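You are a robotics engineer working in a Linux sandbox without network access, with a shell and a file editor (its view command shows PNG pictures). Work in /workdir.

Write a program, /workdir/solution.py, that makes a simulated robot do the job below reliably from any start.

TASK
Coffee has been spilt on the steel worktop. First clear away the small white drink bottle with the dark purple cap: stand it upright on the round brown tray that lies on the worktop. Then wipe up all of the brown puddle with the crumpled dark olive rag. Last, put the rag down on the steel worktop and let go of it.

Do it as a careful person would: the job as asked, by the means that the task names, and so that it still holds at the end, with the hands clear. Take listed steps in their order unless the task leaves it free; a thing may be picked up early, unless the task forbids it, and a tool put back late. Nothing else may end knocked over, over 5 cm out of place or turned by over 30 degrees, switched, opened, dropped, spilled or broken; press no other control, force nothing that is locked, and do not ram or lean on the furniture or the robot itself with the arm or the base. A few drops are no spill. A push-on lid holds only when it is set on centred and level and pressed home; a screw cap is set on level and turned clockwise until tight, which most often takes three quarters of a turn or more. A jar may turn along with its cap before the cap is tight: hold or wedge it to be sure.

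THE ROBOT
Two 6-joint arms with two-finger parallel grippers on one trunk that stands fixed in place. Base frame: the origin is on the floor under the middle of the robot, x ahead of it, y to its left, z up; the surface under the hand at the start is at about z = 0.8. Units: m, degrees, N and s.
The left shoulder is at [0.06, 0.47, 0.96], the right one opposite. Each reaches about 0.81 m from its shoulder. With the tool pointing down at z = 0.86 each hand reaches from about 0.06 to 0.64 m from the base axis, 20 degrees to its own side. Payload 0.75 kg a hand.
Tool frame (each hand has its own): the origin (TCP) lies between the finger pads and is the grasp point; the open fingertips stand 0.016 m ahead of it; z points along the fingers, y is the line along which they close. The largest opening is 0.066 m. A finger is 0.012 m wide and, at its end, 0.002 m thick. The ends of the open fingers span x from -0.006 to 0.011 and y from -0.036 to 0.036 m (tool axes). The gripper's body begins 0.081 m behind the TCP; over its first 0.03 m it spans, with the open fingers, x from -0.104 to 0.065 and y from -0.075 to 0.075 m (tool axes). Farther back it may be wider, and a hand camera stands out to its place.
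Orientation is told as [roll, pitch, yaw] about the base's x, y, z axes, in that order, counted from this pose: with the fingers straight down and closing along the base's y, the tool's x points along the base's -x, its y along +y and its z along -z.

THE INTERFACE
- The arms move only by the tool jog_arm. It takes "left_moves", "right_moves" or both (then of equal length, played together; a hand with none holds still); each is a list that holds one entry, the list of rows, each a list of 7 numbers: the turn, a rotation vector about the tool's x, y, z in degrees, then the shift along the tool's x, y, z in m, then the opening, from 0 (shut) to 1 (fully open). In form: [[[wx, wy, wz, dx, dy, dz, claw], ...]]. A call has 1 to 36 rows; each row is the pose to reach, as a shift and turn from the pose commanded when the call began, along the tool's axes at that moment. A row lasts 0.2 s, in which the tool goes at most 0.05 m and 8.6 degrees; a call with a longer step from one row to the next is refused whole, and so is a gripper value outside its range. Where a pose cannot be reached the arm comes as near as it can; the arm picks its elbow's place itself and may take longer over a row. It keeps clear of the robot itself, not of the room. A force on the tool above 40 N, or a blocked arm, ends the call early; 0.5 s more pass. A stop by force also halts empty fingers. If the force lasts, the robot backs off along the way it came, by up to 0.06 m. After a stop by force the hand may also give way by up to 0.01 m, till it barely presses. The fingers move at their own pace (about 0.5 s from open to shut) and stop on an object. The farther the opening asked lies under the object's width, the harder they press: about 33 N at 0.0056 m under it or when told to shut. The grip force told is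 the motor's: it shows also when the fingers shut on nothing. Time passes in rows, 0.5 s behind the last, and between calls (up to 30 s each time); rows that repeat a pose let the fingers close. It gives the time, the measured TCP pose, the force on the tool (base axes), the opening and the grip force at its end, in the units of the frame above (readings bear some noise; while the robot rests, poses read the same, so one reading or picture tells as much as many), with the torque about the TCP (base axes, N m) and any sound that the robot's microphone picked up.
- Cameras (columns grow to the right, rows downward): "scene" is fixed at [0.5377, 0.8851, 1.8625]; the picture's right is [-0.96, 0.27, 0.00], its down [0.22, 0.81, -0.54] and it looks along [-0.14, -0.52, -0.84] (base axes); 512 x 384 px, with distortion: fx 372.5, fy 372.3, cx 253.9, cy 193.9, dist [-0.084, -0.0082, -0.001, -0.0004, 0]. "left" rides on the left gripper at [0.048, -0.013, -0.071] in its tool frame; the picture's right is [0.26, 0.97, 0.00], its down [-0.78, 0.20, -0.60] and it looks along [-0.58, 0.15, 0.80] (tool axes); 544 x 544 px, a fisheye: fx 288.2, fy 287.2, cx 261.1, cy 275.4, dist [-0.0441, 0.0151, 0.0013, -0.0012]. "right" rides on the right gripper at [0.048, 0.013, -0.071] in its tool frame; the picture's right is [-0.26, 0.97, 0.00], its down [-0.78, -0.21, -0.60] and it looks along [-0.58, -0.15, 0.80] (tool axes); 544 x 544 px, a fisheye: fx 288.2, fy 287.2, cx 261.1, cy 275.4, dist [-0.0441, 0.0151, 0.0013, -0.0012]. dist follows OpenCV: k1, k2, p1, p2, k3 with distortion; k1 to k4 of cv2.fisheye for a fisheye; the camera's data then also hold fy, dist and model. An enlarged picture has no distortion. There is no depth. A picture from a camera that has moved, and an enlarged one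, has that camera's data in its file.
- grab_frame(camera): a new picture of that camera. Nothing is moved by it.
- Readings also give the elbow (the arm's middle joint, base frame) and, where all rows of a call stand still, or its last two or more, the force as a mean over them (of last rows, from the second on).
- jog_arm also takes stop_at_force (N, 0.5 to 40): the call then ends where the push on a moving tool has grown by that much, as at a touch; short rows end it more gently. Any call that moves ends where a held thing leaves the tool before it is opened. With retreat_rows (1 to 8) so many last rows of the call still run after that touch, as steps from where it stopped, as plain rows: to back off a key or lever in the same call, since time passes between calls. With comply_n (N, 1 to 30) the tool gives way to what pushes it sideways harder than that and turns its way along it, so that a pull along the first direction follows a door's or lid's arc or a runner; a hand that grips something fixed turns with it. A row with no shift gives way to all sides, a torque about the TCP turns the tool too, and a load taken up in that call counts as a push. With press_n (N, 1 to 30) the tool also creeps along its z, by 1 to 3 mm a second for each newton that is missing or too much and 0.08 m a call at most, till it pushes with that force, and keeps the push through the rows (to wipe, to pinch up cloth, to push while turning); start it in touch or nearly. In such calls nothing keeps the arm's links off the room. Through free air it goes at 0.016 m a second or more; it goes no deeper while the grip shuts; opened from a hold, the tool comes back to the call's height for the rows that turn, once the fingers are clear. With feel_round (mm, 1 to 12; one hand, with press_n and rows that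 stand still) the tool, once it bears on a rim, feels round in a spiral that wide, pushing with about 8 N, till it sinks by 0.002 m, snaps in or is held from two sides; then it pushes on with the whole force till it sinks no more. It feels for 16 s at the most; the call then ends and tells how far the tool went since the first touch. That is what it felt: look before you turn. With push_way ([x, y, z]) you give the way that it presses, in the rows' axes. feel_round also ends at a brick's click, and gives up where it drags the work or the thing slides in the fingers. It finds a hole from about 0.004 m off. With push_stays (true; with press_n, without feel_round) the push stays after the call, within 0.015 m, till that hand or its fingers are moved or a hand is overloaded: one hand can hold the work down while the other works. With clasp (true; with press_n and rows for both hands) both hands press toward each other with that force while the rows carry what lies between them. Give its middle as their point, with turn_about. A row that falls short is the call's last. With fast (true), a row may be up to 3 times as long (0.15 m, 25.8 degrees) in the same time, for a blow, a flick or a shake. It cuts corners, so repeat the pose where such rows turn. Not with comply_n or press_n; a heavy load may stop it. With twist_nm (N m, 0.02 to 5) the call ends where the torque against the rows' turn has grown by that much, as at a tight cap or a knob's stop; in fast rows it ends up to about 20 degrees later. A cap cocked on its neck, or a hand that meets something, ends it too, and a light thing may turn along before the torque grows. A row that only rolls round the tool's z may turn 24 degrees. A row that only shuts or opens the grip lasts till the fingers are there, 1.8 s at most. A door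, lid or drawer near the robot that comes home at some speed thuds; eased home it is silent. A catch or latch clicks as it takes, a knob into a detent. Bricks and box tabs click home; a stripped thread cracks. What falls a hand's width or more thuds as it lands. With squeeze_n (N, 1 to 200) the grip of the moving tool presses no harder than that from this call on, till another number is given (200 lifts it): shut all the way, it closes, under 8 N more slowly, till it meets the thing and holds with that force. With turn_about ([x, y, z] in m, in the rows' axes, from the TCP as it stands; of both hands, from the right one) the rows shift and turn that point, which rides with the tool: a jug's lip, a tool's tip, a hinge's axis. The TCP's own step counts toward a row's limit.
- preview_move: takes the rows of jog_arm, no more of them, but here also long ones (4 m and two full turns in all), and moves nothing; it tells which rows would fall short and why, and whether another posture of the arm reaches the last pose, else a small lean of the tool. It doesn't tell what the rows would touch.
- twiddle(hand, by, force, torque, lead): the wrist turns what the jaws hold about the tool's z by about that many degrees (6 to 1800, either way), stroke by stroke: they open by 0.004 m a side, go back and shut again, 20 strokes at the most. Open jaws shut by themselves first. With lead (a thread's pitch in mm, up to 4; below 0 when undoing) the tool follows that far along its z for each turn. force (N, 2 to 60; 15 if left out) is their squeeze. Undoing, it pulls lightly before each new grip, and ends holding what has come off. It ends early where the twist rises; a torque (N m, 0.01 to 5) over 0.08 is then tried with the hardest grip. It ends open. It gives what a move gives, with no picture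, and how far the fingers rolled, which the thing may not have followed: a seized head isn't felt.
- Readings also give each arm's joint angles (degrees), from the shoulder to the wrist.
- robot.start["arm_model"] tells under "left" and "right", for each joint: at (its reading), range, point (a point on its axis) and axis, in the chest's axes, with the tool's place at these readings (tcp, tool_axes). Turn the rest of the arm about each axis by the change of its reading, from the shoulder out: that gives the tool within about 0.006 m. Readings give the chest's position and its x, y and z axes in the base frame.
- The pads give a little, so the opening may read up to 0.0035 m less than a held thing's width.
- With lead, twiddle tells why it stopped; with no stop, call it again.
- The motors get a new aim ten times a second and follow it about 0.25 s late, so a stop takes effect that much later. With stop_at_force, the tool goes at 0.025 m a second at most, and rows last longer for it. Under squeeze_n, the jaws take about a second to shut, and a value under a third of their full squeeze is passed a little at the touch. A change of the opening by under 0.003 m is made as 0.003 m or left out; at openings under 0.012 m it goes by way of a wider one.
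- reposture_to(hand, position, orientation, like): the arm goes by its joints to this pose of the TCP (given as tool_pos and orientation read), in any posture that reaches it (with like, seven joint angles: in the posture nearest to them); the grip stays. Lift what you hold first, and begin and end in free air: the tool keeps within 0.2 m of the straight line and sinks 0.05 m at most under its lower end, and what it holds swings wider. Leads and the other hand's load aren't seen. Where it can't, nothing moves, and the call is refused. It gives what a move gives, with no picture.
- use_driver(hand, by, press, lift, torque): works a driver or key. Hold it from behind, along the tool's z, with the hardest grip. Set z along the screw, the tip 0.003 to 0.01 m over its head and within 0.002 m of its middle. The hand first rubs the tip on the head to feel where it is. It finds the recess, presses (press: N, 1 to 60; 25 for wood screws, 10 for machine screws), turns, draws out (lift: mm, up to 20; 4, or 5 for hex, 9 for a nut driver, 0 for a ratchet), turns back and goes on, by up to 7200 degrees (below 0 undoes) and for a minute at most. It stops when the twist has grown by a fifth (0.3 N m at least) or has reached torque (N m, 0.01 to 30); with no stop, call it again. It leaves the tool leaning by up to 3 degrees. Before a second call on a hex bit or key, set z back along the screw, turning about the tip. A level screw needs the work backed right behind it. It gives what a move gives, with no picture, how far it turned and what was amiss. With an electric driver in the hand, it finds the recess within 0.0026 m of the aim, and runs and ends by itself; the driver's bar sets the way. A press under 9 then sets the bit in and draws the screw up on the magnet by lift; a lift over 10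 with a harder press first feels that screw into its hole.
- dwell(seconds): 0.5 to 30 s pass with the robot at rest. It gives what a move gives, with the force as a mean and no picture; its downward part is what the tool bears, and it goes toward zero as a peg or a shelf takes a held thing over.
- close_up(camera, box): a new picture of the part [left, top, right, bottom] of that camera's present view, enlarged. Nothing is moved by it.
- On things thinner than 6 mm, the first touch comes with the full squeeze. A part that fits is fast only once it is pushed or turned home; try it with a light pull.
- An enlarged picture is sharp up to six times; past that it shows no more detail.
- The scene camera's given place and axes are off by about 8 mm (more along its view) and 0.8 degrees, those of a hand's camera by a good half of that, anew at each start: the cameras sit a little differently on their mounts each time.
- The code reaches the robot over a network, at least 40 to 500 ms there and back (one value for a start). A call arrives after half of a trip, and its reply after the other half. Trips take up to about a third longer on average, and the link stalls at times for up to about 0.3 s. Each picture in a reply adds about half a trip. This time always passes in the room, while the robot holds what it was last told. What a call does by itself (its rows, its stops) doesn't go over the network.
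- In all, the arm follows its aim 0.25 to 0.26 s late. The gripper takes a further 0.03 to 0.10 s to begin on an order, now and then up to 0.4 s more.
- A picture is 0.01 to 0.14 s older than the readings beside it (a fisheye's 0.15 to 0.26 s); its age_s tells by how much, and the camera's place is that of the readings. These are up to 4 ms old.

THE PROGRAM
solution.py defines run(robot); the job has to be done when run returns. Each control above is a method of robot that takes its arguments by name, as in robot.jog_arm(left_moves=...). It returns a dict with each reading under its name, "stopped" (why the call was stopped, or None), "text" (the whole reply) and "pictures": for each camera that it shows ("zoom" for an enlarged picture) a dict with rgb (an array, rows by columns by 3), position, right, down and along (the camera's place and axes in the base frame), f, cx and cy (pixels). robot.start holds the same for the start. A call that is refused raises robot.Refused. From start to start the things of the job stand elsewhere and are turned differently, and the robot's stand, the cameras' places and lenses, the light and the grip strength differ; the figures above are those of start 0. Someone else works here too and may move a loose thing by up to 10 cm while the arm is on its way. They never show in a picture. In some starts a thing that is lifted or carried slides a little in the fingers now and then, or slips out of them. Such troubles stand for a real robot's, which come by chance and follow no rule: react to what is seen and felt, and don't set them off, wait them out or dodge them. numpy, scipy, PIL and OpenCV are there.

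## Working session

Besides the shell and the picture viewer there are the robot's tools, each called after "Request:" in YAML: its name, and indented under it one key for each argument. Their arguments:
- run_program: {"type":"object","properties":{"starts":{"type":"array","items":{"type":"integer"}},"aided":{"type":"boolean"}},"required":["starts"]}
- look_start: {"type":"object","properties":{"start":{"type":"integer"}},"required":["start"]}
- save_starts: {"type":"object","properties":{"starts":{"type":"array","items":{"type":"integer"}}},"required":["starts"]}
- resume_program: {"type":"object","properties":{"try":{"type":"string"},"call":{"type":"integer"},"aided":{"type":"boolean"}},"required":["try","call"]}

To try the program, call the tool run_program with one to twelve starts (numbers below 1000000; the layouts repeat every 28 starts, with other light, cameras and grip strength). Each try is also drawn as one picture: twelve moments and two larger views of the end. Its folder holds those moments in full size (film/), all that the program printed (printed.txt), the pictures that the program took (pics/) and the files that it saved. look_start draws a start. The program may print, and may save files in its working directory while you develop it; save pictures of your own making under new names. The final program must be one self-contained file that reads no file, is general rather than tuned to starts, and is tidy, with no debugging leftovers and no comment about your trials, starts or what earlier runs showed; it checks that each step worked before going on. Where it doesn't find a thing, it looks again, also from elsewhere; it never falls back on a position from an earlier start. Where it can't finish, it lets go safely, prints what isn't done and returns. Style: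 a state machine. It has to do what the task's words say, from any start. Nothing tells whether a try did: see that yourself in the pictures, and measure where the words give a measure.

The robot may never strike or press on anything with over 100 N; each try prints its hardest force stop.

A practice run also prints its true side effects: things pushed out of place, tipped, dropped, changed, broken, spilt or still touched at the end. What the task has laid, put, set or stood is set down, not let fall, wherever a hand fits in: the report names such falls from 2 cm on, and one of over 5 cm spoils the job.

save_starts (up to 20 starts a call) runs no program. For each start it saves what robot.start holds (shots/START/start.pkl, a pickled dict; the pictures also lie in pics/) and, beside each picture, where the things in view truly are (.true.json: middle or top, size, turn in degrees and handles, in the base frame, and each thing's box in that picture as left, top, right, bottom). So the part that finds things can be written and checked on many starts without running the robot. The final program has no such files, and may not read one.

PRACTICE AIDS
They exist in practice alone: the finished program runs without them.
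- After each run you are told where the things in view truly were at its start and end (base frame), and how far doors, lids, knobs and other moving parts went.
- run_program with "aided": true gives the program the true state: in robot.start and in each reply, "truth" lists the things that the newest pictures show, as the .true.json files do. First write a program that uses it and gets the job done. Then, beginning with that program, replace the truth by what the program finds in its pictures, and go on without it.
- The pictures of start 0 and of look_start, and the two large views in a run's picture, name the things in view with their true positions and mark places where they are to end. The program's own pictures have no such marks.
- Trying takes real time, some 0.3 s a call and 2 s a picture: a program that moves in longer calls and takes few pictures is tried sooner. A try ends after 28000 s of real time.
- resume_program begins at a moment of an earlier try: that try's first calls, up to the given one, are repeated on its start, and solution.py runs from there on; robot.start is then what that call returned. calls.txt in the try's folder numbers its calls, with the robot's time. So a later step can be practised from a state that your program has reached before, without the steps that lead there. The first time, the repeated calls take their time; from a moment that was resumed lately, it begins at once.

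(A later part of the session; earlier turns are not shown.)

```bash
cd /workdir; cat src/10_head.py src/30_hand.py
```

```text
"""Stand the drink bottle on the tray, wipe up the coffee with the rag, put the rag down.

The job is a state machine (class Job): every state does one step, checks its result and
names the next state. Lengths are in metres and angles in degrees, in the base frame.
"""
from collections import Counter
from itertools import chain

import cv2
import numpy as np
from scipy import ndimage
from scipy.optimize import least_squares
from scipy.spatial import cKDTree
from scipy.spatial.transform import Rotation

# The worktop and the things of the job.
TOP_Z = 0.8
WORK_X, WORK_Y = (0.15, 0.80), (-0.45, 0.50)    # the part of the room that is searched
FARTHEST_X = 0.72                               # nothing farther off can be worked on
CAP_RADIUS, CAP_HEIGHT = 0.0198, 0.021
CAP_ABOVE_FOOT = 0.18                           # middle of the cap over the bottle's foot
BOTTLE_RADIUS = 0.0315
TRAY_RADIUS, TRAY_RIM, TRAY_FLOOR = 0.178, 0.024, 0.005
RAG_HEIGHT, RAG_SPREAD = 0.04, 0.12

# The robot.
SHOULDER = {"left": np.array([0.06, 0.47, 0.96]), "right": np.array([0.06, -0.47, 0.96])}
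# The fingers tilt outward as the hand reaches farther. That keeps the elbow bent: a straight
# arm feels little but its own friction. Reaches from the shoulder, and the tilts that go with them:
CAP_REACH, CAP_TILT = (0.62, 0.76), (40, 70)
WORK_REACH, WORK_TILT = (0.53, 0.70), (0, 42)
TIP_CORNER = np.array([0.008, 0.033, 0.016])    # an open finger's inner corner, in the tool frame
TOOL_DOWN = np.diag([-1.0, 1.0, -1.0])
UP = np.array([0.0, 0.0, 1.0])

# How the job is done.
OVER_BOTTLE, OVER_RAG = 1.10, 0.94              # heights of the TCP for travel
LIFT = 0.040                                    # the carried bottle just clears the tray's rim
RAISING_TILT = 70                               # between the fingers and a bottle that they stand up
ON_TRAY = 0.10                                  # the bottle ends this near the tray's middle
LANE, WIPE_MARGIN = 0.03, 0.025
TOUCH, PINCH_PRESS = 4, 5                       # forces in N
LOOK_SPOTS = [(0.36, -0.15), (0.36, 0.0), (0.36, -0.3), (0.5, -0.25), (0.5, 0.0), (0.54, -0.13)]


def unit(v):
    return v / np.linalg.norm(v, axis=-1, keepdims=True)


def at_height(point, z):
    return np.array([point[0], point[1], z])


def flat_distance(a, b):
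    return float(np.hypot(a[0] - b[0], a[1] - b[1]))


def in_work_area(point):
    return WORK_X[0] < point[0] < WORK_X[1] and WORK_Y[0] < point[1] < WORK_Y[1]


def across(axis):
    """Two unit vectors square to the axis and to each other."""
    u = unit(np.cross(axis, np.eye(3)[np.argmin(np.abs(axis))]))
    return u, np.cross(axis, u)


def heading(way):
    return np.degrees(np.arctan2(way[1], way[0]))


def rotation(axis, angle):
    return Rotation.from_rotvec(angle * axis, degrees=True).as_matrix()


def circle(count):
    angles = np.linspace(0, 2 * np.pi, count, endpoint=False)
    return np.stack([np.cos(angles), np.sin(angles)], -1)




# ---------------------------------------------------------------- moving

class Hand:
    """One arm with its gripper and camera. Moves are steps from the measured pose, so that
    repeating a move takes out what the soft joints have left undone."""

    MOST_ROWS = 36

    def __init__(self, robot, name):
        self.robot, self.name = robot, name
        self.shoulder = SHOULDER[name]
        self.claw = 1.0
        self._read(robot.start)
        self._brightest = View(robot.start["pictures"][name], name)
        self._stated_lens = self.lens = (self._brightest.position - self.position) @ self.attitude
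        self._first_attitude = self.attitude

    def _read(self, reply):
        self.position = np.array(reply[f"{self.name}_tool_pos"], float)
        turn = Rotation.from_euler("xyz", reply[f"{self.name}_orientation"], degrees=True)
        self.attitude = turn.as_matrix() @ TOOL_DOWN
        self.opening = reply[f"{self.name}_opening"]
        self.stopped = reply.get("stopped")

    def look(self):
        """The hand's picture, with the camera put where the fingertips show it to be. The fingers
        stand out as what stays dark in all the pictures that were taken with them open."""
        view = View(self.robot.grab_frame(camera=self.name)["pictures"][self.name], self.name)
        if self.opening > 0.065:
            self._brightest.rgb = np.maximum(self._brightest.rgb, view.rgb)
            lens = find_lens(self._brightest, self._first_attitude, self._stated_lens)
            self.lens = self.lens if lens is None else lens
        view.position = self.position + self.attitude @ self.lens
        return view

    def look_closely(self, points):
        """An enlarged picture of the points."""
        view = self.look()
        pixels = np.clip(view.project(points), 0, view.rgb.shape[1::-1])
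        box = [int(edge) for edge in (*pixels.min(0), *pixels.max(0))]
        close = View(self.robot.close_up(camera=self.name, box=box)["pictures"]["zoom"], self.name)
        close.position = view.position
        return close

    def jog(self, shifts, turns=None, **options):
        """Plays rows of shifts and turns, given in base axes. Tells whether all of them ran."""
        shifts = np.asarray(shifts, float)
        turns = np.zeros_like(shifts) if turns is None else turns
        rows = np.column_stack([turns @ self.attitude, shifts @ self.attitude, np.full(len(shifts), self.claw)])
        self._read(self.robot.jog_arm(**{f"{self.name}_moves": [rows.tolist()]}, **options))
        return self.stopped is None

    def move(self, point, attitude=None, pace=0.04):
        """Goes straight to a pose, easing in and out, by at most the pace in a row."""
        attitude = self.attitude if attitude is None else attitude
        shift = point - self.position
        turn = Rotation.from_matrix(attitude @ self.attitude.T).as_rotvec(degrees=True)
        length = max(np.linalg.norm(shift), np.linalg.norm(turn) / 200)
        count = int(np.clip(np.ceil(1.5 * length / pace), 1, self.MOST_ROWS - 1))
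        share = np.minimum(np.arange(1, count + 2) / count, 1)[:, None]
        share = share ** 2 * (3 - 2 * share)
        return self.jog(share * shift, share * turn)

    def settle(self, point, attitude=None, within=0.004, pace=0.04):
        """Moves to a pose and corrects till the hand has got there. Tells whether it has."""
        attitude = self.attitude if attitude is None else attitude
        for _ in range(6):
            if not self.move(point, attitude, pace):
                return False
            if np.linalg.norm(point - self.position) < within:
                return True
        return np.linalg.norm(point - self.position) < within + 0.005

    def travel(self, point, attitude, height):
        """Goes to a pose by a way that first rises to the height."""
        if self.position[2] < height - 0.02 and not self.move(at_height(self.position, height)):
            return False
        return self.settle(point, attitude, within=0.025)

    def press_down(self, force, lowest):
        """Sinks till the hand bears on something with the force. Tells whether it does."""
        for call in range(12):
            before = self.position[2]
            if before < lowest or not self.jog(np.zeros((14, 3)), **self._pressing(force)):
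                return False
            if call > 0 and before - self.position[2] < 0.0015:
                return True
        return False

    def _pressing(self, force):
        return {"press_n": force, "push_way": (-UP @ self.attitude).tolist()}

    def sweep(self, path, force):
        """Slides along the corners of a level path while pressing down. Tells whether it got through."""
        corners = np.vstack([self.position[:2], path])
        rows = np.vstack([np.linspace(a, b, int(np.linalg.norm(b - a) / 0.015) + 2)[1:]
                          for a, b in zip(corners, corners[1:])])
        start = corners[0]
        for part in np.array_split(rows, len(rows) // self.MOST_ROWS + 1):
            if not self.jog(np.column_stack([part - start, np.zeros(len(part))]), **self._pressing(force)):
                return False
            start = part[-1]
        return True

    def grip(self, claw, force=None):
        """Opens or shuts the fingers, pressing down if a force is given, and waits till they rest."""
        self.claw = claw
        self.jog(np.zeros((6, 3)), **(self._pressing(force) if force else {}))
        for _ in range(4):
            before = self.opening
            self.jog(np.zeros((1, 3)))
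            if abs(self.opening - before) < 0.001:
                break

    def bearing(self, point):
        return heading(point - self.shoulder)

    def facing(self, point, tilt):
        """The attitude with the fingers tilted from straight down, away from the shoulder."""
        return Rotation.from_euler("yz", [-tilt, self.bearing(point)], degrees=True).as_matrix() @ TOOL_DOWN

    def reach_to(self, point):
        return flat_distance(point, self.shoulder)

    def within(self, point, reach):
        """The point, or the nearest one to it that is no farther out from the shoulder than the reach."""
        return point - unit(at_height(point - self.shoulder, 0)) * max(0.0, self.reach_to(point) - reach)
```

```bash
cd /workdir; cat src/20_vision.py
```

```text
# ---------------------------------------------------------------- pictures

class View:
    """A picture with its camera: maps between pixels and the base frame."""

    # What the open fingers and the gripper hide in the right hand's picture, as directions
    # (pixels from the lens centre over the focal length). The left hand's is its mirror image.
    GRIPPER = np.array([(-1.2, 0.08), (-0.68, 0.06), (-0.33, -0.20), (-0.24, -0.16), (-0.30, 0.80),
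                        (0.58, 0.66), (0.36, 0.05), (0.22, -0.34), (0.62, -0.28), (1.2, -0.22),
                        (1.2, 1.2), (-1.2, 1.2)])

    def __init__(self, picture, camera):
        self.camera = camera
        self.rgb = np.ascontiguousarray(picture["rgb"])
        self.position = np.array(picture["position"], float)
        self.axes = np.array([picture["right"], picture["down"], picture["along"]], float).T
        self.focal = np.array([picture["f"], picture.get("fy", picture["f"])])
        self.centre = np.array([picture["cx"], picture["cy"]])
        self.dist = np.array(picture.get("dist", np.zeros(5)), float)
        self.fisheye = picture.get("model") == "fisheye"

    def _fisheye_gain(self, angle):
        return np.polyval([*self.dist[::-1], 1.0], angle ** 2)

    def _distort(self, xy):
        k1, k2, p1, p2, k3 = self.dist
        x, y = xy[..., 0], xy[..., 1]
        r2 = x * x + y * y
        gain = 1 + r2 * (k1 + r2 * (k2 + r2 * k3))
        return np.stack([x * gain + 2 * p1 * x * y + p2 * (r2 + 2 * x * x),
                         y * gain + p1 * (r2 + 2 * y * y) + 2 * p2 * x * y], -1)

    def project(self, points):
        """Pixels of points; what the lens can't see lands far outside the picture."""
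        q = (np.asarray(points, float) - self.position) @ self.axes
        off_axis = np.hypot(q[..., 0], q[..., 1]) + 1e-12
        angle = np.arctan2(off_axis, q[..., 2])
        if self.fisheye:
            xy = q[..., :2] * (angle * self._fisheye_gain(angle) / off_axis)[..., None]
        else:
            xy = self._distort(q[..., :2] / np.maximum(q[..., 2:], 1e-3))
        return np.where((angle < 1.02)[..., None], xy * self.focal + self.centre, -1e4)

    def rays(self, pixels):
        xy = (np.asarray(pixels, float) - self.centre) / self.focal
        if self.fisheye:
            radius = np.linalg.norm(xy, axis=-1, keepdims=True) + 1e-12
            angle = radius
            for _ in range(8):
                angle = radius / self._fisheye_gain(angle)
            q = np.concatenate([xy * np.sin(angle) / radius, np.cos(angle)], -1)
        else:
            ideal = xy
            for _ in range(10):
                ideal = ideal + xy - self._distort(ideal)
            q = np.concatenate([ideal, np.ones_like(ideal[..., :1])], -1)
        return unit(q @ self.axes.T)

    def on_plane(self, ray, z):
        return self.position + ray * (z - self.position[2]) / min(ray[2], -0.02)

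    def sample(self, image, points):
        """The image's colours where the points lie in the picture; NaN for points outside it."""
        pixels = np.round(self.project(points)).astype(int)
        inside = np.clip(pixels, 0, np.subtract(self.rgb.shape[1::-1], 1))
        return np.where(np.all(inside == pixels, -1)[..., None], image[inside[..., 1], inside[..., 0]], np.nan)

    def clear_pixels(self):
        """Mask of the pixels that show the room rather than the camera's own hand."""
        mask = np.ones(self.rgb.shape[:2], np.uint8)
        if self.fisheye:
            outline = self.GRIPPER * [1 if self.camera == "right" else -1, 1]
            cv2.fillPoly(mask, [np.int32(outline * self.focal + self.centre)], 0)
        return mask

    def log_colour(self, blur):
        return cv2.GaussianBlur(np.log(self.rgb.astype(np.float32) + 8), (0, 0), blur)


class TopView:
    """A picture redrawn as seen from above, true to scale in the plane at height z."""

    def __init__(self, view, z, cell, x_range=WORK_X, y_range=WORK_Y):
        self.cell = cell
        x, y = np.meshgrid(np.arange(*x_range, cell), np.arange(*y_range, cell), indexing="ij")
        self.xy = np.stack([x, y], -1)
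        pixels = view.project(np.stack([x, y, np.full_like(x, z)], -1)).astype(np.float32)
        self.colour = cv2.remap(view.log_colour(0.8), pixels, None, cv2.INTER_LINEAR)
        clear = cv2.remap(view.clear_pixels(), pixels, None, cv2.INTER_NEAREST)
        self.seen = cv2.erode(clear, np.ones((3, 3), np.uint8)) > 0
        red, green, blue = np.moveaxis(self.colour, -1, 0)
        self.light = (red + green + blue) / 3
        self.redness, self.yellowness = red - green, green - blue

    def distance_to(self, point):
        return np.linalg.norm(self.xy - np.asarray(point)[:2], axis=-1)

    def disc(self, radius):
        size = 2 * int(round(radius / self.cell)) + 1
        return cv2.getStructuringElement(cv2.MORPH_ELLIPSE, (size, size))

    def morph(self, mask, operation, radius):
        return cv2.morphologyEx(mask.astype(np.uint8), operation, self.disc(radius)) > 0

    def patches(self, mask, least_area):
        labels, count = ndimage.label(mask)
        sizes = np.bincount(labels.ravel()) * self.cell ** 2
        return [ndimage.binary_fill_holes(labels == k)
                for k in range(1, count + 1) if sizes[k] >= least_area]

    def surroundings(self, patch, near, far):
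        distance = ndimage.distance_transform_edt(~patch) * self.cell
        return (distance > near) & (distance <= far)

    def excess(self, channel, width):
        """How far the channel rises over its level nearby, for things narrower than the width."""
        size = int(width / self.cell) | 1
        known = np.where(self.seen, channel, np.inf)
        level = ndimage.minimum_filter(ndimage.median_filter(known, 5), size)
        level = ndimage.maximum_filter(np.where(self.seen & np.isfinite(level), level, -np.inf), size)
        return np.where(self.seen & np.isfinite(level), channel - level, 0.0)


# ---------------------------------------------------------------- finding things

def find_lens(view, attitude, stated):
    """The true place of a hand's camera in the tool frame, from where it sees the open fingertips.
    None if they don't stand out from what lies behind them."""
    cell = 0.0004
    x, y = np.meshgrid(np.arange(-0.02, 0.03, cell), np.arange(-0.06, 0.06, cell), indexing="ij")
    plane = np.stack([x, y, np.full_like(x, TIP_CORNER[2])], -1)
    pixels = view.project(view.position + (plane - stated) @ attitude.T).astype(np.float32)
    light = np.minimum(cv2.remap(view.log_colour(0.8), pixels, None, cv2.INTER_LINEAR).mean(-1), np.log(110))
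    up, out = np.meshgrid(np.arange(-35, 13) * cell, np.arange(-12, 36) * cell, indexing="ij")
    beside_finger = (up > -0.37 * out) | (out < np.maximum(0, -0.5 * (up + 0.01)))
    corners = []
    for way in (1, -1):
        half = np.s_[:, ::way]
        outer = np.s_[:, light.shape[1] // 2:]
        match = cv2.matchTemplate(np.float32(light[half][outer]), np.float32(beside_finger), cv2.TM_CCOEFF_NORMED)
        if match.max() < 0.75:
            return None
        row, column = np.unravel_index(np.argmax(match), match.shape)
        corners.append(plane[half][outer][row + 35, column + 12])
    scale = 2 * TIP_CORNER[1] / (corners[0][1] - corners[1][1])
    lens = TIP_CORNER * [1, 0, 1] - scale * (np.mean(corners, 0) - stated)
    return lens if abs(corners[0][0] - corners[1][0]) < 0.003 and np.linalg.norm(lens - stated) < 0.02 else None


def purple_outlines(view):
    """Outlines of the purple patches in the picture, as rays. Shade and glints dull the colour,
    so each patch is outlined a few times, with more and more of the dull parts."""
    red, green, blue = np.moveaxis(view.log_colour(1.3), -1, 0)
    masks = [(blue + red - 2 * green > magenta) & (blue - green > blueness)
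             for magenta, blueness in ((0.15, -0.06), (0.08, -0.14), (0.0, -0.25))]
    outlines = []
    for mask in masks:
        mask = cv2.morphologyEx(mask.astype(np.uint8), cv2.MORPH_CLOSE, np.ones((3, 3), np.uint8))
        for contour in cv2.findContours(mask, cv2.RETR_EXTERNAL, cv2.CHAIN_APPROX_NONE)[0]:
            if cv2.contourArea(contour) < 30:
                continue
            patch = cv2.drawContours(np.zeros_like(mask), [contour], -1, 1, cv2.FILLED)
            size = int(cv2.distanceTransform(patch, cv2.DIST_L2, 3).max() / 2) | 1
            patch = cv2.morphologyEx(patch, cv2.MORPH_OPEN, cv2.getStructuringElement(cv2.MORPH_ELLIPSE, (size, size)))
            pieces = cv2.findContours(patch, cv2.RETR_EXTERNAL, cv2.CHAIN_APPROX_NONE)[0]
            if pieces and masks[0][patch > 0].mean() > 0.1:
                outlines.append(view.rays(max(pieces, key=cv2.contourArea)[:, 0]))
    return outlines


def fit_cap(view, outline, axis=UP):
    """Middle of the cap whose silhouette fits the outline, and the misfit relative to its radius."""
    sight = unit(outline.mean(0))
    plane = np.array(across(sight))
    ways = circle(24)

    def extent(rays):
        return ((rays @ plane.T) / (rays @ sight)[:, None] @ ways.T).max(0)

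    seen = extent(outline)
    rim = CAP_RADIUS * circle(48) @ np.array(across(axis))
    shape = np.vstack([rim + axis * CAP_HEIGHT / 2, rim - axis * CAP_HEIGHT / 2])
    fit = least_squares(lambda c: (extent(shape + c) - seen) / seen.mean(),
                        sight * CAP_RADIUS / seen.mean(), loss="soft_l1", f_scale=0.04)
    return view.position + fit.x, float(np.sqrt(np.mean(fit.fun ** 2)))


def whiteness(view, points):
    """The share of the points that show something much lighter than the cap, and not strongly coloured."""
    colours = view.sample(view.rgb, points)
    colours = colours[np.isfinite(colours[:, 0])]
    if len(colours) == 0:
        return 0.0
    return float(np.mean((colours[:, 1] > 30) & (colours.min(1) > 0.2 * colours.max(1))))


def find_cap(view, axis=UP, near=None):
    """Middle of the cap of a bottle that stands or lies along the axis, or None. Its distance is
    a weighted mean of what its apparent size tells and what the height of such a cap tells."""
    best, least = None, 1.0
    for outline in purple_outlines(view):
        cap, misfit = fit_cap(view, outline, axis)
        distance, sight = np.linalg.norm(cap - view.position), unit(cap - view.position)
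        too_high = cap[2] - TOP_Z - max(CAP_ABOVE_FOOT * axis[2], BOTTLE_RADIUS)
        size_error, height_error = distance * min(0.03 + distance ** 2, 0.25), 0.015 + 0.04 * distance
        error = np.hypot(size_error * sight[2], height_error)
        cap = cap - sight * too_high * sight[2] * (size_error / error) ** 2
        body = cap - np.linspace(0.035, 0.06, 6)[:, None] * axis
        wrongness = np.hypot(misfit / (0.07 + 5 / len(outline)), too_high / (2.5 * error))
        in_place = in_work_area(cap) and (near is None or flat_distance(cap, near) < CAP_ABOVE_FOOT / 2)
        if in_place and wrongness < least and whiteness(view, body) > 0.6:
            best, least = cap, wrongness
    return best


def find_lying_bottle(view):
    """The cap's rough place and the axis from foot to cap of a bottle that lies on its side, or None.
    The body is a light band that runs from the dark cap, with an edge along either side."""
    colour = view.log_colour(0.8)
    axes = np.pad(circle(120), ((0, 0), (0, 1)))
    stations = np.linspace(0.02, 0.15, 14)[:, None]
    radii = np.interp(stations, (CAP_HEIGHT / 2, 0.05), (CAP_RADIUS, BOTTLE_RADIUS))
    best, most = None, 0.15
    for outline in purple_outlines(view):
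        sight = unit(outline.mean(0))
        cap = view.on_plane(sight, TOP_Z + BOTTLE_RADIUS)
        radius = np.linalg.norm(outline - sight, axis=1).max() * np.linalg.norm(cap - view.position)
        if not (in_work_area(cap) and 0.85 < radius / CAP_RADIUS < 1.8):
            continue
        lines = cap - stations * axes[:, None]
        sides = radii * unit(np.cross(axes[:, None], lines - view.position))
        bands = np.array([[view.sample(colour, lines + way * share * sides) for way in (1, -1)]
                          for share in (0.0, 0.7, 0.85, 1.0, 1.15, 1.3)])
        steps = np.nan_to_num(np.linalg.norm(bands[3:] - bands[1:4], axis=-1)).max(0)
        weaker_edge = np.minimum(steps, 0.6).mean(-1).min(0)
        body_light = np.percentile(np.nan_to_num(bands[:2, ..., 1]), 20, axis=(0, 1, 3))
        cap_light = np.median(view.sample(colour, view.position + outline + sight)[:, 1])
        scores = weaker_edge * (body_light - max(np.log(70), cap_light))
        if scores.max() > most:
            best, most = (cap, axes[np.argmax(scores)]), scores.max()#SCORE
    return best


def find_tray(view):
    """Middle of the tray (a dark disc of known size with lighter steel round it), or None."""
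    top = TopView(view, TOP_Z + TRAY_RIM / 2, 0.005, (WORK_X[0] - 0.1, WORK_X[1] + 0.2),
                  (WORK_Y[0] - 0.1, WORK_Y[1] + 0.2))
    light = np.where(top.seen, top.light, np.nan)
    votes = np.zeros(light.shape)
    ways = circle(72)
    for way in ways:
        inner, outer = (ndimage.shift(light, -np.round(way * radius / top.cell), order=0, cval=np.nan)
                        for radius in (TRAY_RADIUS - 0.012, TRAY_RADIUS + 0.02))
        votes += np.nan_to_num(np.clip((outer - inner) / 0.6, -0.5, 1))
    votes = ndimage.gaussian_filter(votes / len(ways), 1.5)
    peak = np.unravel_index(np.argmax(votes), votes.shape)
    return at_height(top.xy[peak], TOP_Z + TRAY_FLOOR) if votes[peak] > 0.4 else None


class Patch:
    """Something that lies on the worktop, as a top view shows it."""

    def __init__(self, top, mask):
        self.points = top.xy[mask]
        self.area = len(self.points) * top.cell ** 2
        self.middle = at_height(self.points.mean(0), TOP_Z)
        self.depth = ndimage.distance_transform_edt(mask)[mask] * top.cell
        self.core = self.points[self.depth > 0.8 * self.depth.max()].mean(0)
        around = top.surroundings(mask, 0.012, 0.03) & top.seen
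        self.redness, self.yellowness, self.light = (
            np.median(channel[mask & top.seen]) - (np.median(channel[around]) if around.any() else np.inf)
            for channel in (top.redness, top.yellowness, top.light))
        # The shares of its surroundings that are clearly less yellow, and clearly lighter.
        self.paler_round, self.lighter_round = (
            np.sum(channel[around] < np.median(channel[mask & top.seen]) - step / 2) / max(around.sum(), 1)
            for channel, step in ((top.yellowness, self.yellowness), (-top.light, -self.light)))


def view_round(view, spot, z, radius):
    return TopView(view, z, 0.003, (spot[0] - radius, spot[0] + radius), (spot[1] - radius, spot[1] + radius))


def worktop_patches(view, spot, z, tray, least_tint=0.0):
    """The patches near a spot that are darker and yellower than the steel round them,
    and have at least so much tint for their darkness."""
    top = view_round(view, spot, z, 0.32)
    top.seen &= top.distance_to(tray) > TRAY_RADIUS
    red, yellow, dark = (top.excess(channel, 0.18) for channel in (top.redness, top.yellowness, -top.light))
    mask = (yellow > 0.13) & (dark > 0.25) & (red + yellow > least_tint * dark)
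    mask = top.morph(top.morph(mask, cv2.MORPH_CLOSE, 0.003), cv2.MORPH_OPEN, 0.004)
    patches = [Patch(top, patch) for patch in top.patches(mask, 5e-4)]
    return [patch for patch in patches if patch.middle[0] < FARTHEST_X and flat_distance(patch.middle, spot) < 0.2]


def find_puddle(view, spot, tray):
    """The patch with the most coffee near the spot, or None. Coffee tints the steel more than it
    darkens it, which tells it from a rag that lies against it."""
    brown = [patch for patch in worktop_patches(view, spot, TOP_Z, tray, least_tint=0.85)
             if patch.area > 1e-3 and min(patch.paler_round, patch.lighter_round) > 0.75 and patch.light < -0.3
             and patch.redness > 0.1 and 1.1 < patch.yellowness / patch.redness < 3.2]
    return max(brown, key=lambda patch: patch.area * patch.redness, default=None)


def find_rag(view, spot, tray):
    """The broadest dark olive patch of the rag's size near the spot, or None. Coffee may have browned it."""
    olive = [patch for patch in worktop_patches(view, spot, TOP_Z + RAG_HEIGHT / 2, tray)
             if 0.008 < patch.area < 0.045 and patch.depth.max() > 0.025 and patch.paler_round > 0.85
             and patch.light < -0.45 and patch.yellowness > 0.18 and patch.redness < 0.55 * patch.yellowness]
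    return max(olive, key=lambda patch: patch.depth.max(), default=None)


def rag_lies_at(view, spot):
    """Whether the spot looks like the rag all round, against the lightest steel nearby."""
    top = view_round(view, spot, TOP_Z + RAG_HEIGHT / 2, 0.15)
    under = top.seen & (top.distance_to(spot) < 0.025)
    if not under.any():
        return False
    return np.mean(top.light[under] < np.percentile(top.light[top.seen], 85) - 0.35) > 0.9


def find_stains(view, spill):
    """The places at and near the spill that are still browner than the steel round them."""
    top = view_round(view, spill.middle, TOP_Z, np.ptp(spill.points, axis=0).max() / 2 + 0.09)
    away = cKDTree(spill.points).query(top.xy)[0]
    top.seen &= away < 0.06
    x, y = np.moveaxis(top.xy - spill.middle[:2], -1, 0)
    terms = np.stack([np.ones_like(x), x, y, x * x, x * y, y * y], -1)
    tint = ndimage.gaussian_filter(top.redness + top.yellowness, 0.8)
    steel = top.seen
    for _ in range(6):
        brown = tint - terms @ np.linalg.lstsq(terms[steel], tint[steel], rcond=None)[0]
        steel = top.seen & (np.abs(brown) < 3 * np.median(np.abs(brown[top.seen])))
    inside = ndimage.binary_erosion(top.seen)
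    stains = [top.xy[patch] for patch in top.patches(top.seen & (brown > 0.07), 2e-5) if inside[patch].all()]
    return np.vstack(stains) if stains else None
```

```bash
cd /workdir; cat dev/topple.py dev/bottleonly.py dev/rimdrop.py dev/nostart.py dev/trace.py build.sh; cat runs/031_start93/trace.txt | cut -c1-200 | sed -n 25,130p
```

```text
# dev: the robot itself first pushes the bottle over, in a direction that goes with the start (needs aided)
_carry0, _check0, _toppled = Job.carry_bottle, Job.check_bottle, False
def _push(self):
    global _toppled; _toppled = True
    hand = self.carrier
    a = np.radians(_rng.choice(DIRS))
    way = np.array([np.cos(a), np.sin(a), 0]); cap = find_cap(hand.look())
    cap = self.cap if cap is None else cap
    print("push", round(np.degrees(a)), "at", cap.round(2))
    hand.move(hand.position + 0.04 * UP); hand.grip(0.0)
    back = cap - 0.06 * way; att = hand.facing(back, np.interp(hand.reach_to(back), (0.45, 0.7), (0, 35)))
    hand.settle(back + 0.08 * UP, att, within=0.01); hand.settle(back + 0.008 * UP, att, within=0.006)
    hand.move(cap + 0.065 * way - 0.0 * UP, att, pace=0.02); hand.move(hand.position + 0.08 * UP)
    self.set_down = False
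    return self.recover_bottle
def _carry1(self):
    global _rng
    if _toppled: return _carry0(self)
    _rng = np.random.default_rng(int(abs(self.robot.start["left_tool_pos"][0]) * 1e4) + SEED)
    if _rng.random() < ON_TRAY_SHARE: return _carry0(self)
    self.back_off(self.carrier)
    return _push(self)
def _check1(self):
    return _check0(self) if _toppled else _push(self)
_carry1.__name__, _check1.__name__ = "carry_bottle", "check_bottle"
Job.carry_bottle, Job.check_bottle = _carry1, _check1
DIRS, SEED, ON_TRAY_SHARE = [-55, -40, -20, -70, -90, -120, 0, 20], 0, 0.0
def _end(self): return None
_end.__name__ = "find_spill"; Job.find_spill = _end
# dev: lets go of the bottle once, over the tray's rim (needs aided)
_carry, _dropped = Job.carry_bottle, False
def _drop(self):
    global _dropped
    if _dropped: return _carry(self)
    _dropped = True
    hand = self.carrier
    truth = {x["name"][:4]: np.array(x["centre"]) for x in self.robot.start["truth"] if "centre" in x}
    rng = np.random.default_rng(int(abs(hand.position[0]) * 1e4))
    off = rng.uniform(-0.028, -0.012) if rng.random() < 0.5 else rng.uniform(-0.006, 0.01)
    bottle, tray = truth["yogh"], truth["serv"]
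    to = hand.position + unit(at_height(tray - bottle, 0)) * (flat_distance(tray, bottle) - TRAY_RADIUS - off)
    hand.settle(at_height(hand.position, self.cap_z + LIFT), within=0.008, pace=0.016)
    hand.move(at_height(to, self.cap_z + LIFT), pace=0.016)
    print("drop at", round(off, 3), hand.position[2] - self.cap_z)
    hand.grip(1.0)
    return self.recover_bottle
_drop.__name__ = "carry_bottle"
Job.carry_bottle = _drop
def _init(self, robot, name):
    self.robot, self.name, self.shoulder, self.claw = robot, name, SHOULDER[name], 1.0
    self._read(robot.start)
    self._brightest = View(robot.grab_frame(camera=name)["pictures"][name], name)
    self._stated_lens = self.lens = (self._brightest.position - self.position) @ self.attitude
    self._first_attitude = self.attitude
Hand.__init__ = _init


# ---- development trace (not part of the final program)
import pickle as _pk
_plain_run = run
def run(robot):
    log = open("trace.txt", "w"); views = []; states = []; now = {"t": 0, "state": ""}
    def say(*a):
        print(*a, file=log, flush=True)
    def short(t):
        return [(x["name"][:4], x["centre"], x.get("tilt")) for x in t or [] if x["name"][:4] in ("yogh", "serv", "wipi")]
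    class Spy:
        start, Refused = robot.start, robot.Refused
        n = 0
        def __getattr__(self, name):
            def call(**kw):
                rep = getattr(robot, name)(**kw); Spy.n += 1
                if name == "jog_arm":
                    h = "left" if "left_moves" in kw else "right"; rows = kw[h + "_moves"][0]; now["t"] = rep["time_s"]
                    say(f"  {Spy.n} t{rep['time_s']} {h[0]} n{len(rows)} d{np.round(rows[-1][3:6], 3)}", rep[h + "_tool_pos"], rep[h + "_orientation"],
                        "F", rep[h + "_force"], "op", rep[h + "_opening"], rep["stopped"] or "", [l for l in rep["text"].splitlines() if "sound" in l or "heard" in l] or "")
                    if rep["stopped"]: print("STOP", Spy.n, now["state"], rep["stopped"][:90])
                elif "pictures" in rep:
                    say(f"  {Spy.n} {name} {kw}", short(rep.get("truth")))
                    views.append((Spy.n, now["state"], kw["camera"], list(rep["pictures"].values())[0]))
                return rep
            return call
    def wrap(name):
        f = getattr(Job, name)
        def g(self):
            now["state"] = name; say("==", name); states.append(f"{name[:9]}@{Spy.n}"); return f(self)
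        g.__name__ = name
        setattr(Job, name, g)
    import inspect as _in
    skip = ("run", "__init__", "let_go_safely", "views", "holds_bottle", "holds_rag", "update_tray", "look_at_scene", "cap_attitude")
    for name, f in list(vars(Job).items()):
        if _in.isfunction(f) and name not in skip and not name.startswith(("holds", "_")) and not _in.isgeneratorfunction(f) and len(_in.signature(f).parameters) == 1:
            wrap(name)
    for name in [n for n in globals() if n.startswith(("find_", "rag_lies")) and n != "find_lens"]:
        def mk(f, name):
            def g(*a, **k):
                r = f(*a, **k)
                say("    ", name, f"{r.middle[:2].round(3)} core {r.core.round(3)} A{r.area*1e4:.0f} d{r.depth.max():.3f} r{r.redness:.2f} y{r.yellowness:.2f} l{r.light:.2f} e{r.paler_round:.2f}" if isinstance(r, Patch) else np.round(r, 4) if isinstance(r, np.ndarray) and r.ndim == 1 else np.round(r, 3).tolist() if isinstance(r, tuple) else str(np.shape(r) or r))
                return r
            return g
        globals()[name] = mk(globals()[name], name)
    job = Job(Spy())
    try:
        job.run()
    finally:
        print(" ".join(states), "t", now["t"])
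        _pk.dump((views, {k: getattr(job, k) if not isinstance(getattr(job, k), Patch) else getattr(job, k).points for k in ("tray", "spill", "rag")}), open("views.pkl", "wb"))
#!/bin/bash
cd /workdir
if [ "$1" = final ]; then cat src/*.py > solution.py; else cat src/*.py dev/trace.py "$@" > solution.py; fi
python3 -m py_compile solution.py && wc -l solution.py
== carry_bottle
  15 t27.4 l n6 d[0. 0. 0.] [0.4169, -0.039, 0.9722] [-0.5, -40.3, -54.1] F [-5.3, 8.0, -3.5] op 0.0658  
  16 t28.5 l n1 d[0. 0. 0.] [0.417, -0.0391, 0.9724] [-0.5, -40.3, -54.1] F [-4.6, 7.3, -2.3] op 0.0658  
  17 t30.4 l n5 d[-0.   0.  -0.1] [0.3834, 0.0115, 1.0325] [0.0, -39.1, -55.0] F [11.6, -15.2, 0.1] op 0.0658  
  18 grab_frame {'camera': 'left'} [('yogh', [0.408, -0.044, 0.893], 0), ('serv', [0.48, 0.18, 0.812], 0), ('wipi', [0.528, -0.125, 0.814], None)]
     find_cap [ 0.4136 -0.036   0.9694]
  19 t32.7 l n3 d[-0.025  0.    -0.031] [0.3821, 0.0132, 1.0668] [0.0, -38.3, -54.9] F [0.3, 0.0, -8.6] op 0.0658  
  20 t35.2 l n6 d[0. 0. 0.] [0.382, 0.0132, 1.0689] [-0.1, -38.5, -54.8] F [2.2, -2.3, -4.9] op 0.0  
  21 t36.4 l n1 d[0. 0. 0.] [0.3821, 0.0129, 1.0695] [-0.1, -38.5, -54.8] F [2.2, -2.9, -4.5] op 0.0  
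  22 t38.5 l n6 d[0.005 0.032 0.021] [0.4114, 0.0259, 1.0678] [-0.1, -18.7, -51.5] F [-16.4, 19.8, -12.8] op 0.0  
  23 t39.8 l n2 d[0.003 0.001 0.018] [0.4139, 0.0227, 1.0498] [0.0, -16.5, -51.5] F [-17.2, 20.2, -11.5] op 0.0  
  24 t41.5 l n4 d[0.022 0.001 0.069] [0.4147, 0.0227, 0.9618] [0.0, -14.9, -51.5] F [14.5, -18.6, 3.9] op 0.0  
  25 t42.8 l n2 d[-0.002 -0.    -0.015] [0.4137, 0.0247, 0.9737] [0.1, -16.5, -51.6] F [15.8, -19.8, 2.9] op 0.0  
  26 t45.0 l n11 d[-0.093 -0.078  0.032] [0.4136, -0.0493, 0.9953] [-0.1, -19.2, -52.0] F [-4.8, 8.3, -0.8] op 0.0  
  27 t46.1 l n4 d[-0.026 -0.    -0.076] [0.412, -0.0476, 0.9927] [0.0, -18.4, -52.0] F [-3.9, 6.9, 0.8] op 0.0  
== recover_bottle
  28 t49.3 l n6 d[0. 0. 0.] [0.4122, -0.0475, 0.997] [0.0, -18.8, -52.0] F [-2.3, 2.3, 0.1] op 0.0659  ['heard: thud']
  29 t50.4 l n1 d[0. 0. 0.] [0.4122, -0.0476, 0.9972] [0.0, -18.8, -52.0] F [-0.9, 3.1, -0.1] op 0.0659  
  30 t51.7 l n5 d[ 0.  -0.  -0.1] [0.4076, -0.0425, 0.9983] [0.2, -17.2, -52.1] F [8.4, -11.4, -0.8] op 0.0659  
== find_bottle
  31 t52.9 l n5 d[-0.03   0.    -0.097] [0.4064, -0.0411, 0.9992] [0.2, -17.1, -52.1] F [13.6, -18.1, 2.1] op 0.0659  
  32 t56.0 l n11 d[ 0.181  0.012 -0.161] [0.2789, 0.1423, 1.1089] [0.0, -26.2, -55.7] F [8.6, -10.9, 5.3] op 0.0659  
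  33 grab_frame {'camera': 'left'} [('yogh', [0.289, -0.101, 0.831], 90), ('serv', [0.48, 0.18, 0.812], 0), ('wipi', [0.528, -0.125, 0.814], None)]
     find_cap None
     find_lying_bottle [[0.22, -0.142, 0.832], [-0.669, -0.743, 0.0]]
  34 t60.5 l n14 d[ 0.251  0.177 -0.114] [0.2687, 0.4723, 1.1013] [-1.6, -1.0, -0.3] F [-4.0, -1.6, -2.7] op 0.0659  
  35 t64.2 r n14 d[0.097 0.238 0.001] [0.1719, -0.235, 1.098] [-0.9, -24.5, 63.9] F [-1.4, -8.1, -5.6] op 0.0659  
  36 grab_frame {'camera': 'right'} [('yogh', [0.289, -0.101, 0.831], 90), ('serv', [0.48, 0.18, 0.812], 0), ('wipi', [0.528, -0.125, 0.814], None)]
     find_cap None
     find_lying_bottle [[0.218, -0.149, 0.832], [-0.743, -0.669, 0.0]]
     find_cap [ 0.2174 -0.149   0.8298]
== grasp_cap
  37 t73.0 r n36 d[0.016 0.002 0.165] [0.1988, -0.1817, 0.9478] [-7.6, 20.6, -140.3] F [-0.9, -2.2, 4.8] op 0.0659  
  38 t74.3 r n2 d[-0.007  0.002  0.004] [0.1962, -0.1866, 0.9413] [-7.3, 19.9, -140.2] F [3.2, 2.4, 7.4] op 0.0659  
  39 grab_frame {'camera': 'right'} [('yogh', [0.289, -0.101, 0.831], 90), ('serv', [0.48, 0.18, 0.812], 0), ('wipi', [0.528, -0.125, 0.814], None)]
     find_cap [ 0.2237 -0.1616  0.8285]
  40 t77.3 r n7 d[-0.003  0.013  0.068] [0.2137, -0.1759, 0.8758] [-7.3, 20.0, -140.5] F [0.2, 2.6, 8.5] op 0.0659  
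  41 grab_frame {'camera': 'right'} [('yogh', [0.289, -0.101, 0.831], 90), ('serv', [0.48, 0.18, 0.812], 0), ('wipi', [0.528, -0.125, 0.814], None)]
     find_cap [ 0.2289 -0.1652  0.8262]
  42 t80.0 r n5 d[0.    0.008 0.052] [0.227, -0.1694, 0.8232] [-7.1, 19.3, -140.4] F [-4.8, -6.3, 6.4] op 0.0659  
  43 t81.3 r n2 d[ 0.005 -0.002 -0.001] [0.2288, -0.165, 0.825] [-7.3, 19.7, -140.4] F [-7.4, -9.6, 0.7] op 0.0659  
  44 grab_frame {'camera': 'right'} [('yogh', [0.289, -0.101, 0.831], 90), ('serv', [0.48, 0.18, 0.812], 0), ('wipi', [0.528, -0.125, 0.814], None)]
     find_cap [ 0.2304 -0.1677  0.8276]
  45 t83.3 r n2 d[ 0.     0.003 -0.003] [0.2308, -0.1659, 0.8253] [-7.5, 19.7, -140.7] F [0.6, 5.3, 0.1] op 0.0659  
  46 grab_frame {'camera': 'right'} [('yogh', [0.289, -0.101, 0.831], 90), ('serv', [0.48, 0.18, 0.812], 0), ('wipi', [0.528, -0.125, 0.814], None)]
     find_cap [ 0.2308 -0.1674  0.8287]
  47 t86.3 r n6 d[0. 0. 0.] [0.2313, -0.1666, 0.8252] [-7.5, 19.7, -141.1] F [2.0, 4.4, -0.3] op 0.0347  
  48 t87.4 r n1 d[0. 0. 0.] [0.2313, -0.1666, 0.8252] [-7.5, 19.7, -141.0] F [2.4, 4.4, -0.2] op 0.0347  
== raise_bottle
  49 t89.9 r n8 d[-0.057 -0.004 -0.057] [0.1778, -0.2165, 0.8553] [-6.5, 9.0, -140.7] F [4.8, 10.9, -10.3] op 0.0347  
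  50 t91.9 r n5 d[ 0.019 -0.006 -0.033] [0.1837, -0.2093, 0.8964] [-6.8, 0.5, -140.7] F [-7.6, -12.2, -4.1] op 0.0347  
  51 t94.0 r n6 d[ 0.023 -0.004 -0.024] [0.1996, -0.1936, 0.9216] [-6.2, -10.0, -140.8] F [-7.9, -12.1, -3.7] op 0.0346  
  52 t95.9 r n5 d[ 0.018 -0.003 -0.029] [0.2181, -0.1794, 0.9448] [-5.4, -20.6, -140.9] F [-11.0, -12.8, -6.3] op 0.0346  
  53 t99.3 r n12 d[ 0.024 -0.057 -0.029] [0.2122, -0.1167, 0.9679] [-4.3, -29.9, -166.9] F [-11.3, -16.2, -5.5] op 0.0346  
  54 t102.4 r n11 d[ 0.02  -0.046 -0.028] [0.2332, -0.0669, 0.9849] [-3.4, -40.4, 168.6] F [-11.7, -14.6, -5.6] op 0.0346  
  55 t105.7 r n12 d[ 0.02  -0.031 -0.031] [0.2762, -0.0437, 0.9889] [-2.5, -50.4, 142.7] F [11.0, 10.9, -0.4] op 0.0346  
  56 t109.0 r n12 d[ 0.01  -0.015 -0.034] [0.311, -0.0517, 0.9951] [0.8, -59.8, 114.7] F [16.7, 13.0, -6.0] op 0.0346  
  57 t112.4 r n12 d[ 0.009 -0.003 -0.032] [0.3273, -0.0794, 1.0057] [2.1, -70.5, 88.3] F [15.4, 10.6, -7.7] op 0.0346  
  58 t113.9 r n3 d[-0.013  0.    -0.005] [0.3239, -0.082, 1.0153] [4.0, -70.2, 86.3] F [0.8, 0.9, -14.6] op 0.0346  
  59 t115.5 r n3 d[-0.008 -0.018  0.006] [0.3398, -0.0754, 1.0375] [-2.8, -71.7, 92.1] F [-12.7, -10.1, -4.0] op 0.0344  
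  60 t118.0 r n8 d[ 0.008 -0.062  0.035] [0.4042, -0.0443, 1.0191] [2.5, -70.6, 83.3] F [-14.6, -10.8, -3.6] op 0.0344  
  61 t121.7 r n14 d[0. 0. 0.] [0.4083, -0.0419, 1.0025] [0.9, -71.7, 84.5] F [-0.8, -0.1, 7.8] op 0.0344  
  62 t125.4 r n14 d[0. 0. 0.] [0.4081, -0.042, 1.0024] [1.3, -71.8, 84.1] F [-0.3, 0.2, 6.6] op 0.0344  
== recover_bottle
  63 t127.7 r n6 d[0. 0. 0.] [0.4077, -0.0424, 1.0014] [-0.1, -71.6, 85.7] F [-1.7, -2.3, 3.6] op 0.0659  ['heard: thud']
  64 t128.8 r n1 d[0. 0. 0.] [0.4078, -0.0425, 1.0011] [0.0, -71.6, 85.6] F [-2.3, -2.7, 3.0] op 0.0659  
  65 t130.9 r n6 d[-0.017  0.    -0.106] [0.4045, -0.1345, 1.0366] [3.5, -70.6, 82.1] F [13.8, 9.1, -3.1] op 0.0659  
== find_bottle
  66 t132.8 r n4 d[-0.06   0.001 -0.021] [0.4018, -0.1362, 1.0942] [6.0, -70.2, 79.7] F [-0.5, 1.2, -8.9] op 0.0659  
  67 t137.9 r n21 d[ 0.114  0.104 -0.324] [0.265, -0.4703, 1.1047] [1.4, -1.6, -0.1] F [-4.6, 2.1, -11.2] op 0.0659  
  68 t141.6 l n14 d[-0.013 -0.332  0.011] [0.2784, 0.1435, 1.0945] [-0.1, -23.7, -56.1] F [-6.1, 9.9, -5.9] op 0.0659  
  69 grab_frame {'camera': 'left'} [('yogh', [0.3, -0.094, 0.831], 90), ('serv', [0.48, 0.18, 0.812], 0), ('wipi', [0.528, -0.125, 0.814], None)]
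     find_cap None
     find_lying_bottle [[0.257, -0.153, 0.832], [-0.358, -0.934, 0.0]]
  70 t146.2 l n14 d[ 0.25   0.175 -0.116] [0.2713, 0.466, 1.097] [-1.1, 0.0, -0.2] F [-6.6, -1.6, -8.8] op 0.0659  
  71 t149.7 r n13 d[0.062 0.232 0.009] [0.2042, -0.2409, 1.1022] [-0.5, -24.9, 58.0] F [-0.3, -3.7, 3.9] op 0.0659  
  72 grab_frame {'camera': 'right'} [('yogh', [0.3, -0.094, 0.831], 90), ('serv', [0.48, 0.18, 0.812], 0), ('wipi', [0.528, -0.125, 0.814], None)]
     find_cap None
     find_lying_bottle [[0.257, -0.156, 0.832], [-0.358, -0.934, 0.0]]
     find_cap [ 0.2583 -0.1545  0.8275]
== grasp_cap
  73 t158.6 r n36 d[0.014 0.001 0.173] [0.2384, -0.1884, 0.9432] [4.3, 20.2, -108.9] F [-0.4, 0.3, 7.4] op 0.0659  
  74 t159.9 r n2 d[-0.003 -0.001  0.002] [0.2375, -0.1894, 0.9405] [3.7, 19.9, -109.8] F [0.4, 1.6, 7.0] op 0.0659  
  75 grab_frame {'camera': 'right'} [('yogh', [0.3, -0.094, 0.831], 90), ('serv', [0.48, 0.18, 0.812], 0), ('wipi', [0.528, -0.125, 0.814], None)]
     find_cap [ 0.2631 -0.1705  0.8229]
  76 t162.9 r n7 d[-0.015  0.01   0.07 ] [0.2535, -0.1846, 0.8698] [3.6, 19.9, -110.0] F [1.7, 2.6, 7.7] op 0.0659  
  77 grab_frame {'camera': 'right'} [('yogh', [0.3, -0.094, 0.831], 90), ('serv', [0.48, 0.18, 0.812], 0), ('wipi', [0.528, -0.125, 0.814], None)]
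     find_cap [ 0.2684 -0.1753  0.8265]
  78 t165.5 r n5 d[-0.002  0.008  0.046] [0.2647, -0.1806, 0.8222] [3.5, 19.3, -109.9] F [-8.1, -8.8, 5.6] op 0.0659  
  79 t166.8 r n2 d[ 0.007  0.002 -0.002] [0.2702, -0.1757, 0.8262] [4.1, 20.0, -109.8] F [-5.9, -10.5, 1.2] op 0.0659  
  80 grab_frame {'camera': 'right'} [('yogh', [0.3, -0.094, 0.831], 90), ('serv', [0.48, 0.18, 0.812], 0), ('wipi', [0.528, -0.125, 0.814], None)]
     find_cap [ 0.2699 -0.1783  0.8284]
  81 t169.9 r n6 d[0. 0. 0.] [0.2705, -0.175, 0.8264] [4.2, 20.1, -109.8] F [-4.0, -6.3, 3.3] op 0.0363  
  82 t171.0 r n1 d[0. 0. 0.] [0.2705, -0.1749, 0.8264] [4.2, 20.1, -109.8] F [-2.9, -5.6, 3.1] op 0.0363  
== raise_bottle
  83 t173.5 r n8 d[-0.057  0.003 -0.057] [0.2455, -0.2406, 0.8537] [3.5, 9.4, -109.6] F [7.8, 12.7, -10.0] op 0.0362  
  84 t175.4 r n5 d[ 0.017  0.002 -0.037] [0.2471, -0.2347, 0.8956] [3.7, 0.5, -109.8] F [-5.5, -9.5, -6.3] op 0.0358  
  85 t177.3 r n5 d[ 0.023  0.003 -0.026] [0.2552, -0.214, 0.9242] [3.8, -9.4, -110.0] F [-8.1, -14.5, -5.0] op 0.0355  
  86 t179.3 r n5 d[ 0.019  0.002 -0.027] [0.2642, -0.1921, 0.9481] [3.6, -20.0, -109.8] F [-9.3, -14.8, -6.3] op 0.0354  
  87 t182.6 r n12 d[ 0.027  0.057 -0.029] [0.3264, -0.1746, 0.968] [2.6, -29.9, -83.6] F [-11.3, -18.5, -8.6] op 0.0352  
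  88 t185.9 r n12 d[ 0.022  0.045 -0.032] [0.366, -0.1368, 0.9849] [2.0, -40.2, -57.4] F [-10.5, -19.7, -6.2] op 0.0352  
  89 t189.2 r n12 d[ 0.021  0.031 -0.034] [0.3718, -0.0849, 0.9891] [1.5, -50.0, -30.4] F [6.5, 16.9, -0.9] op 0.0352  
  90 t192.6 r n12 d[ 0.01   0.013 -0.035] [0.3491, -0.0578, 0.9962] [0.2, -59.7, -3.4] F [5.5, 21.1, -6.2] op 0.0352  
  91 t195.9 r n12 d[ 0.009  0.002 -0.032] [0.317, -0.0537, 1.0075] [0.4, -70.2, 23.0] F [3.4, 18.7, -7.8] op 0.0354  
  92 t197.4 r n3 d[-0.012  0.    -0.004] [0.316, -0.0569, 1.0152] [-1.7, -69.8, 25.0] F [0.2, 1.1, -13.8] op 0.0354  
  93 t198.9 r n3 d[-0.011 -0.005  0.017] [0.3334, -0.0538, 1.0322] [4.3, -70.9, 18.1] F [-5.7, -9.7, -6.6] op 0.0354  
```

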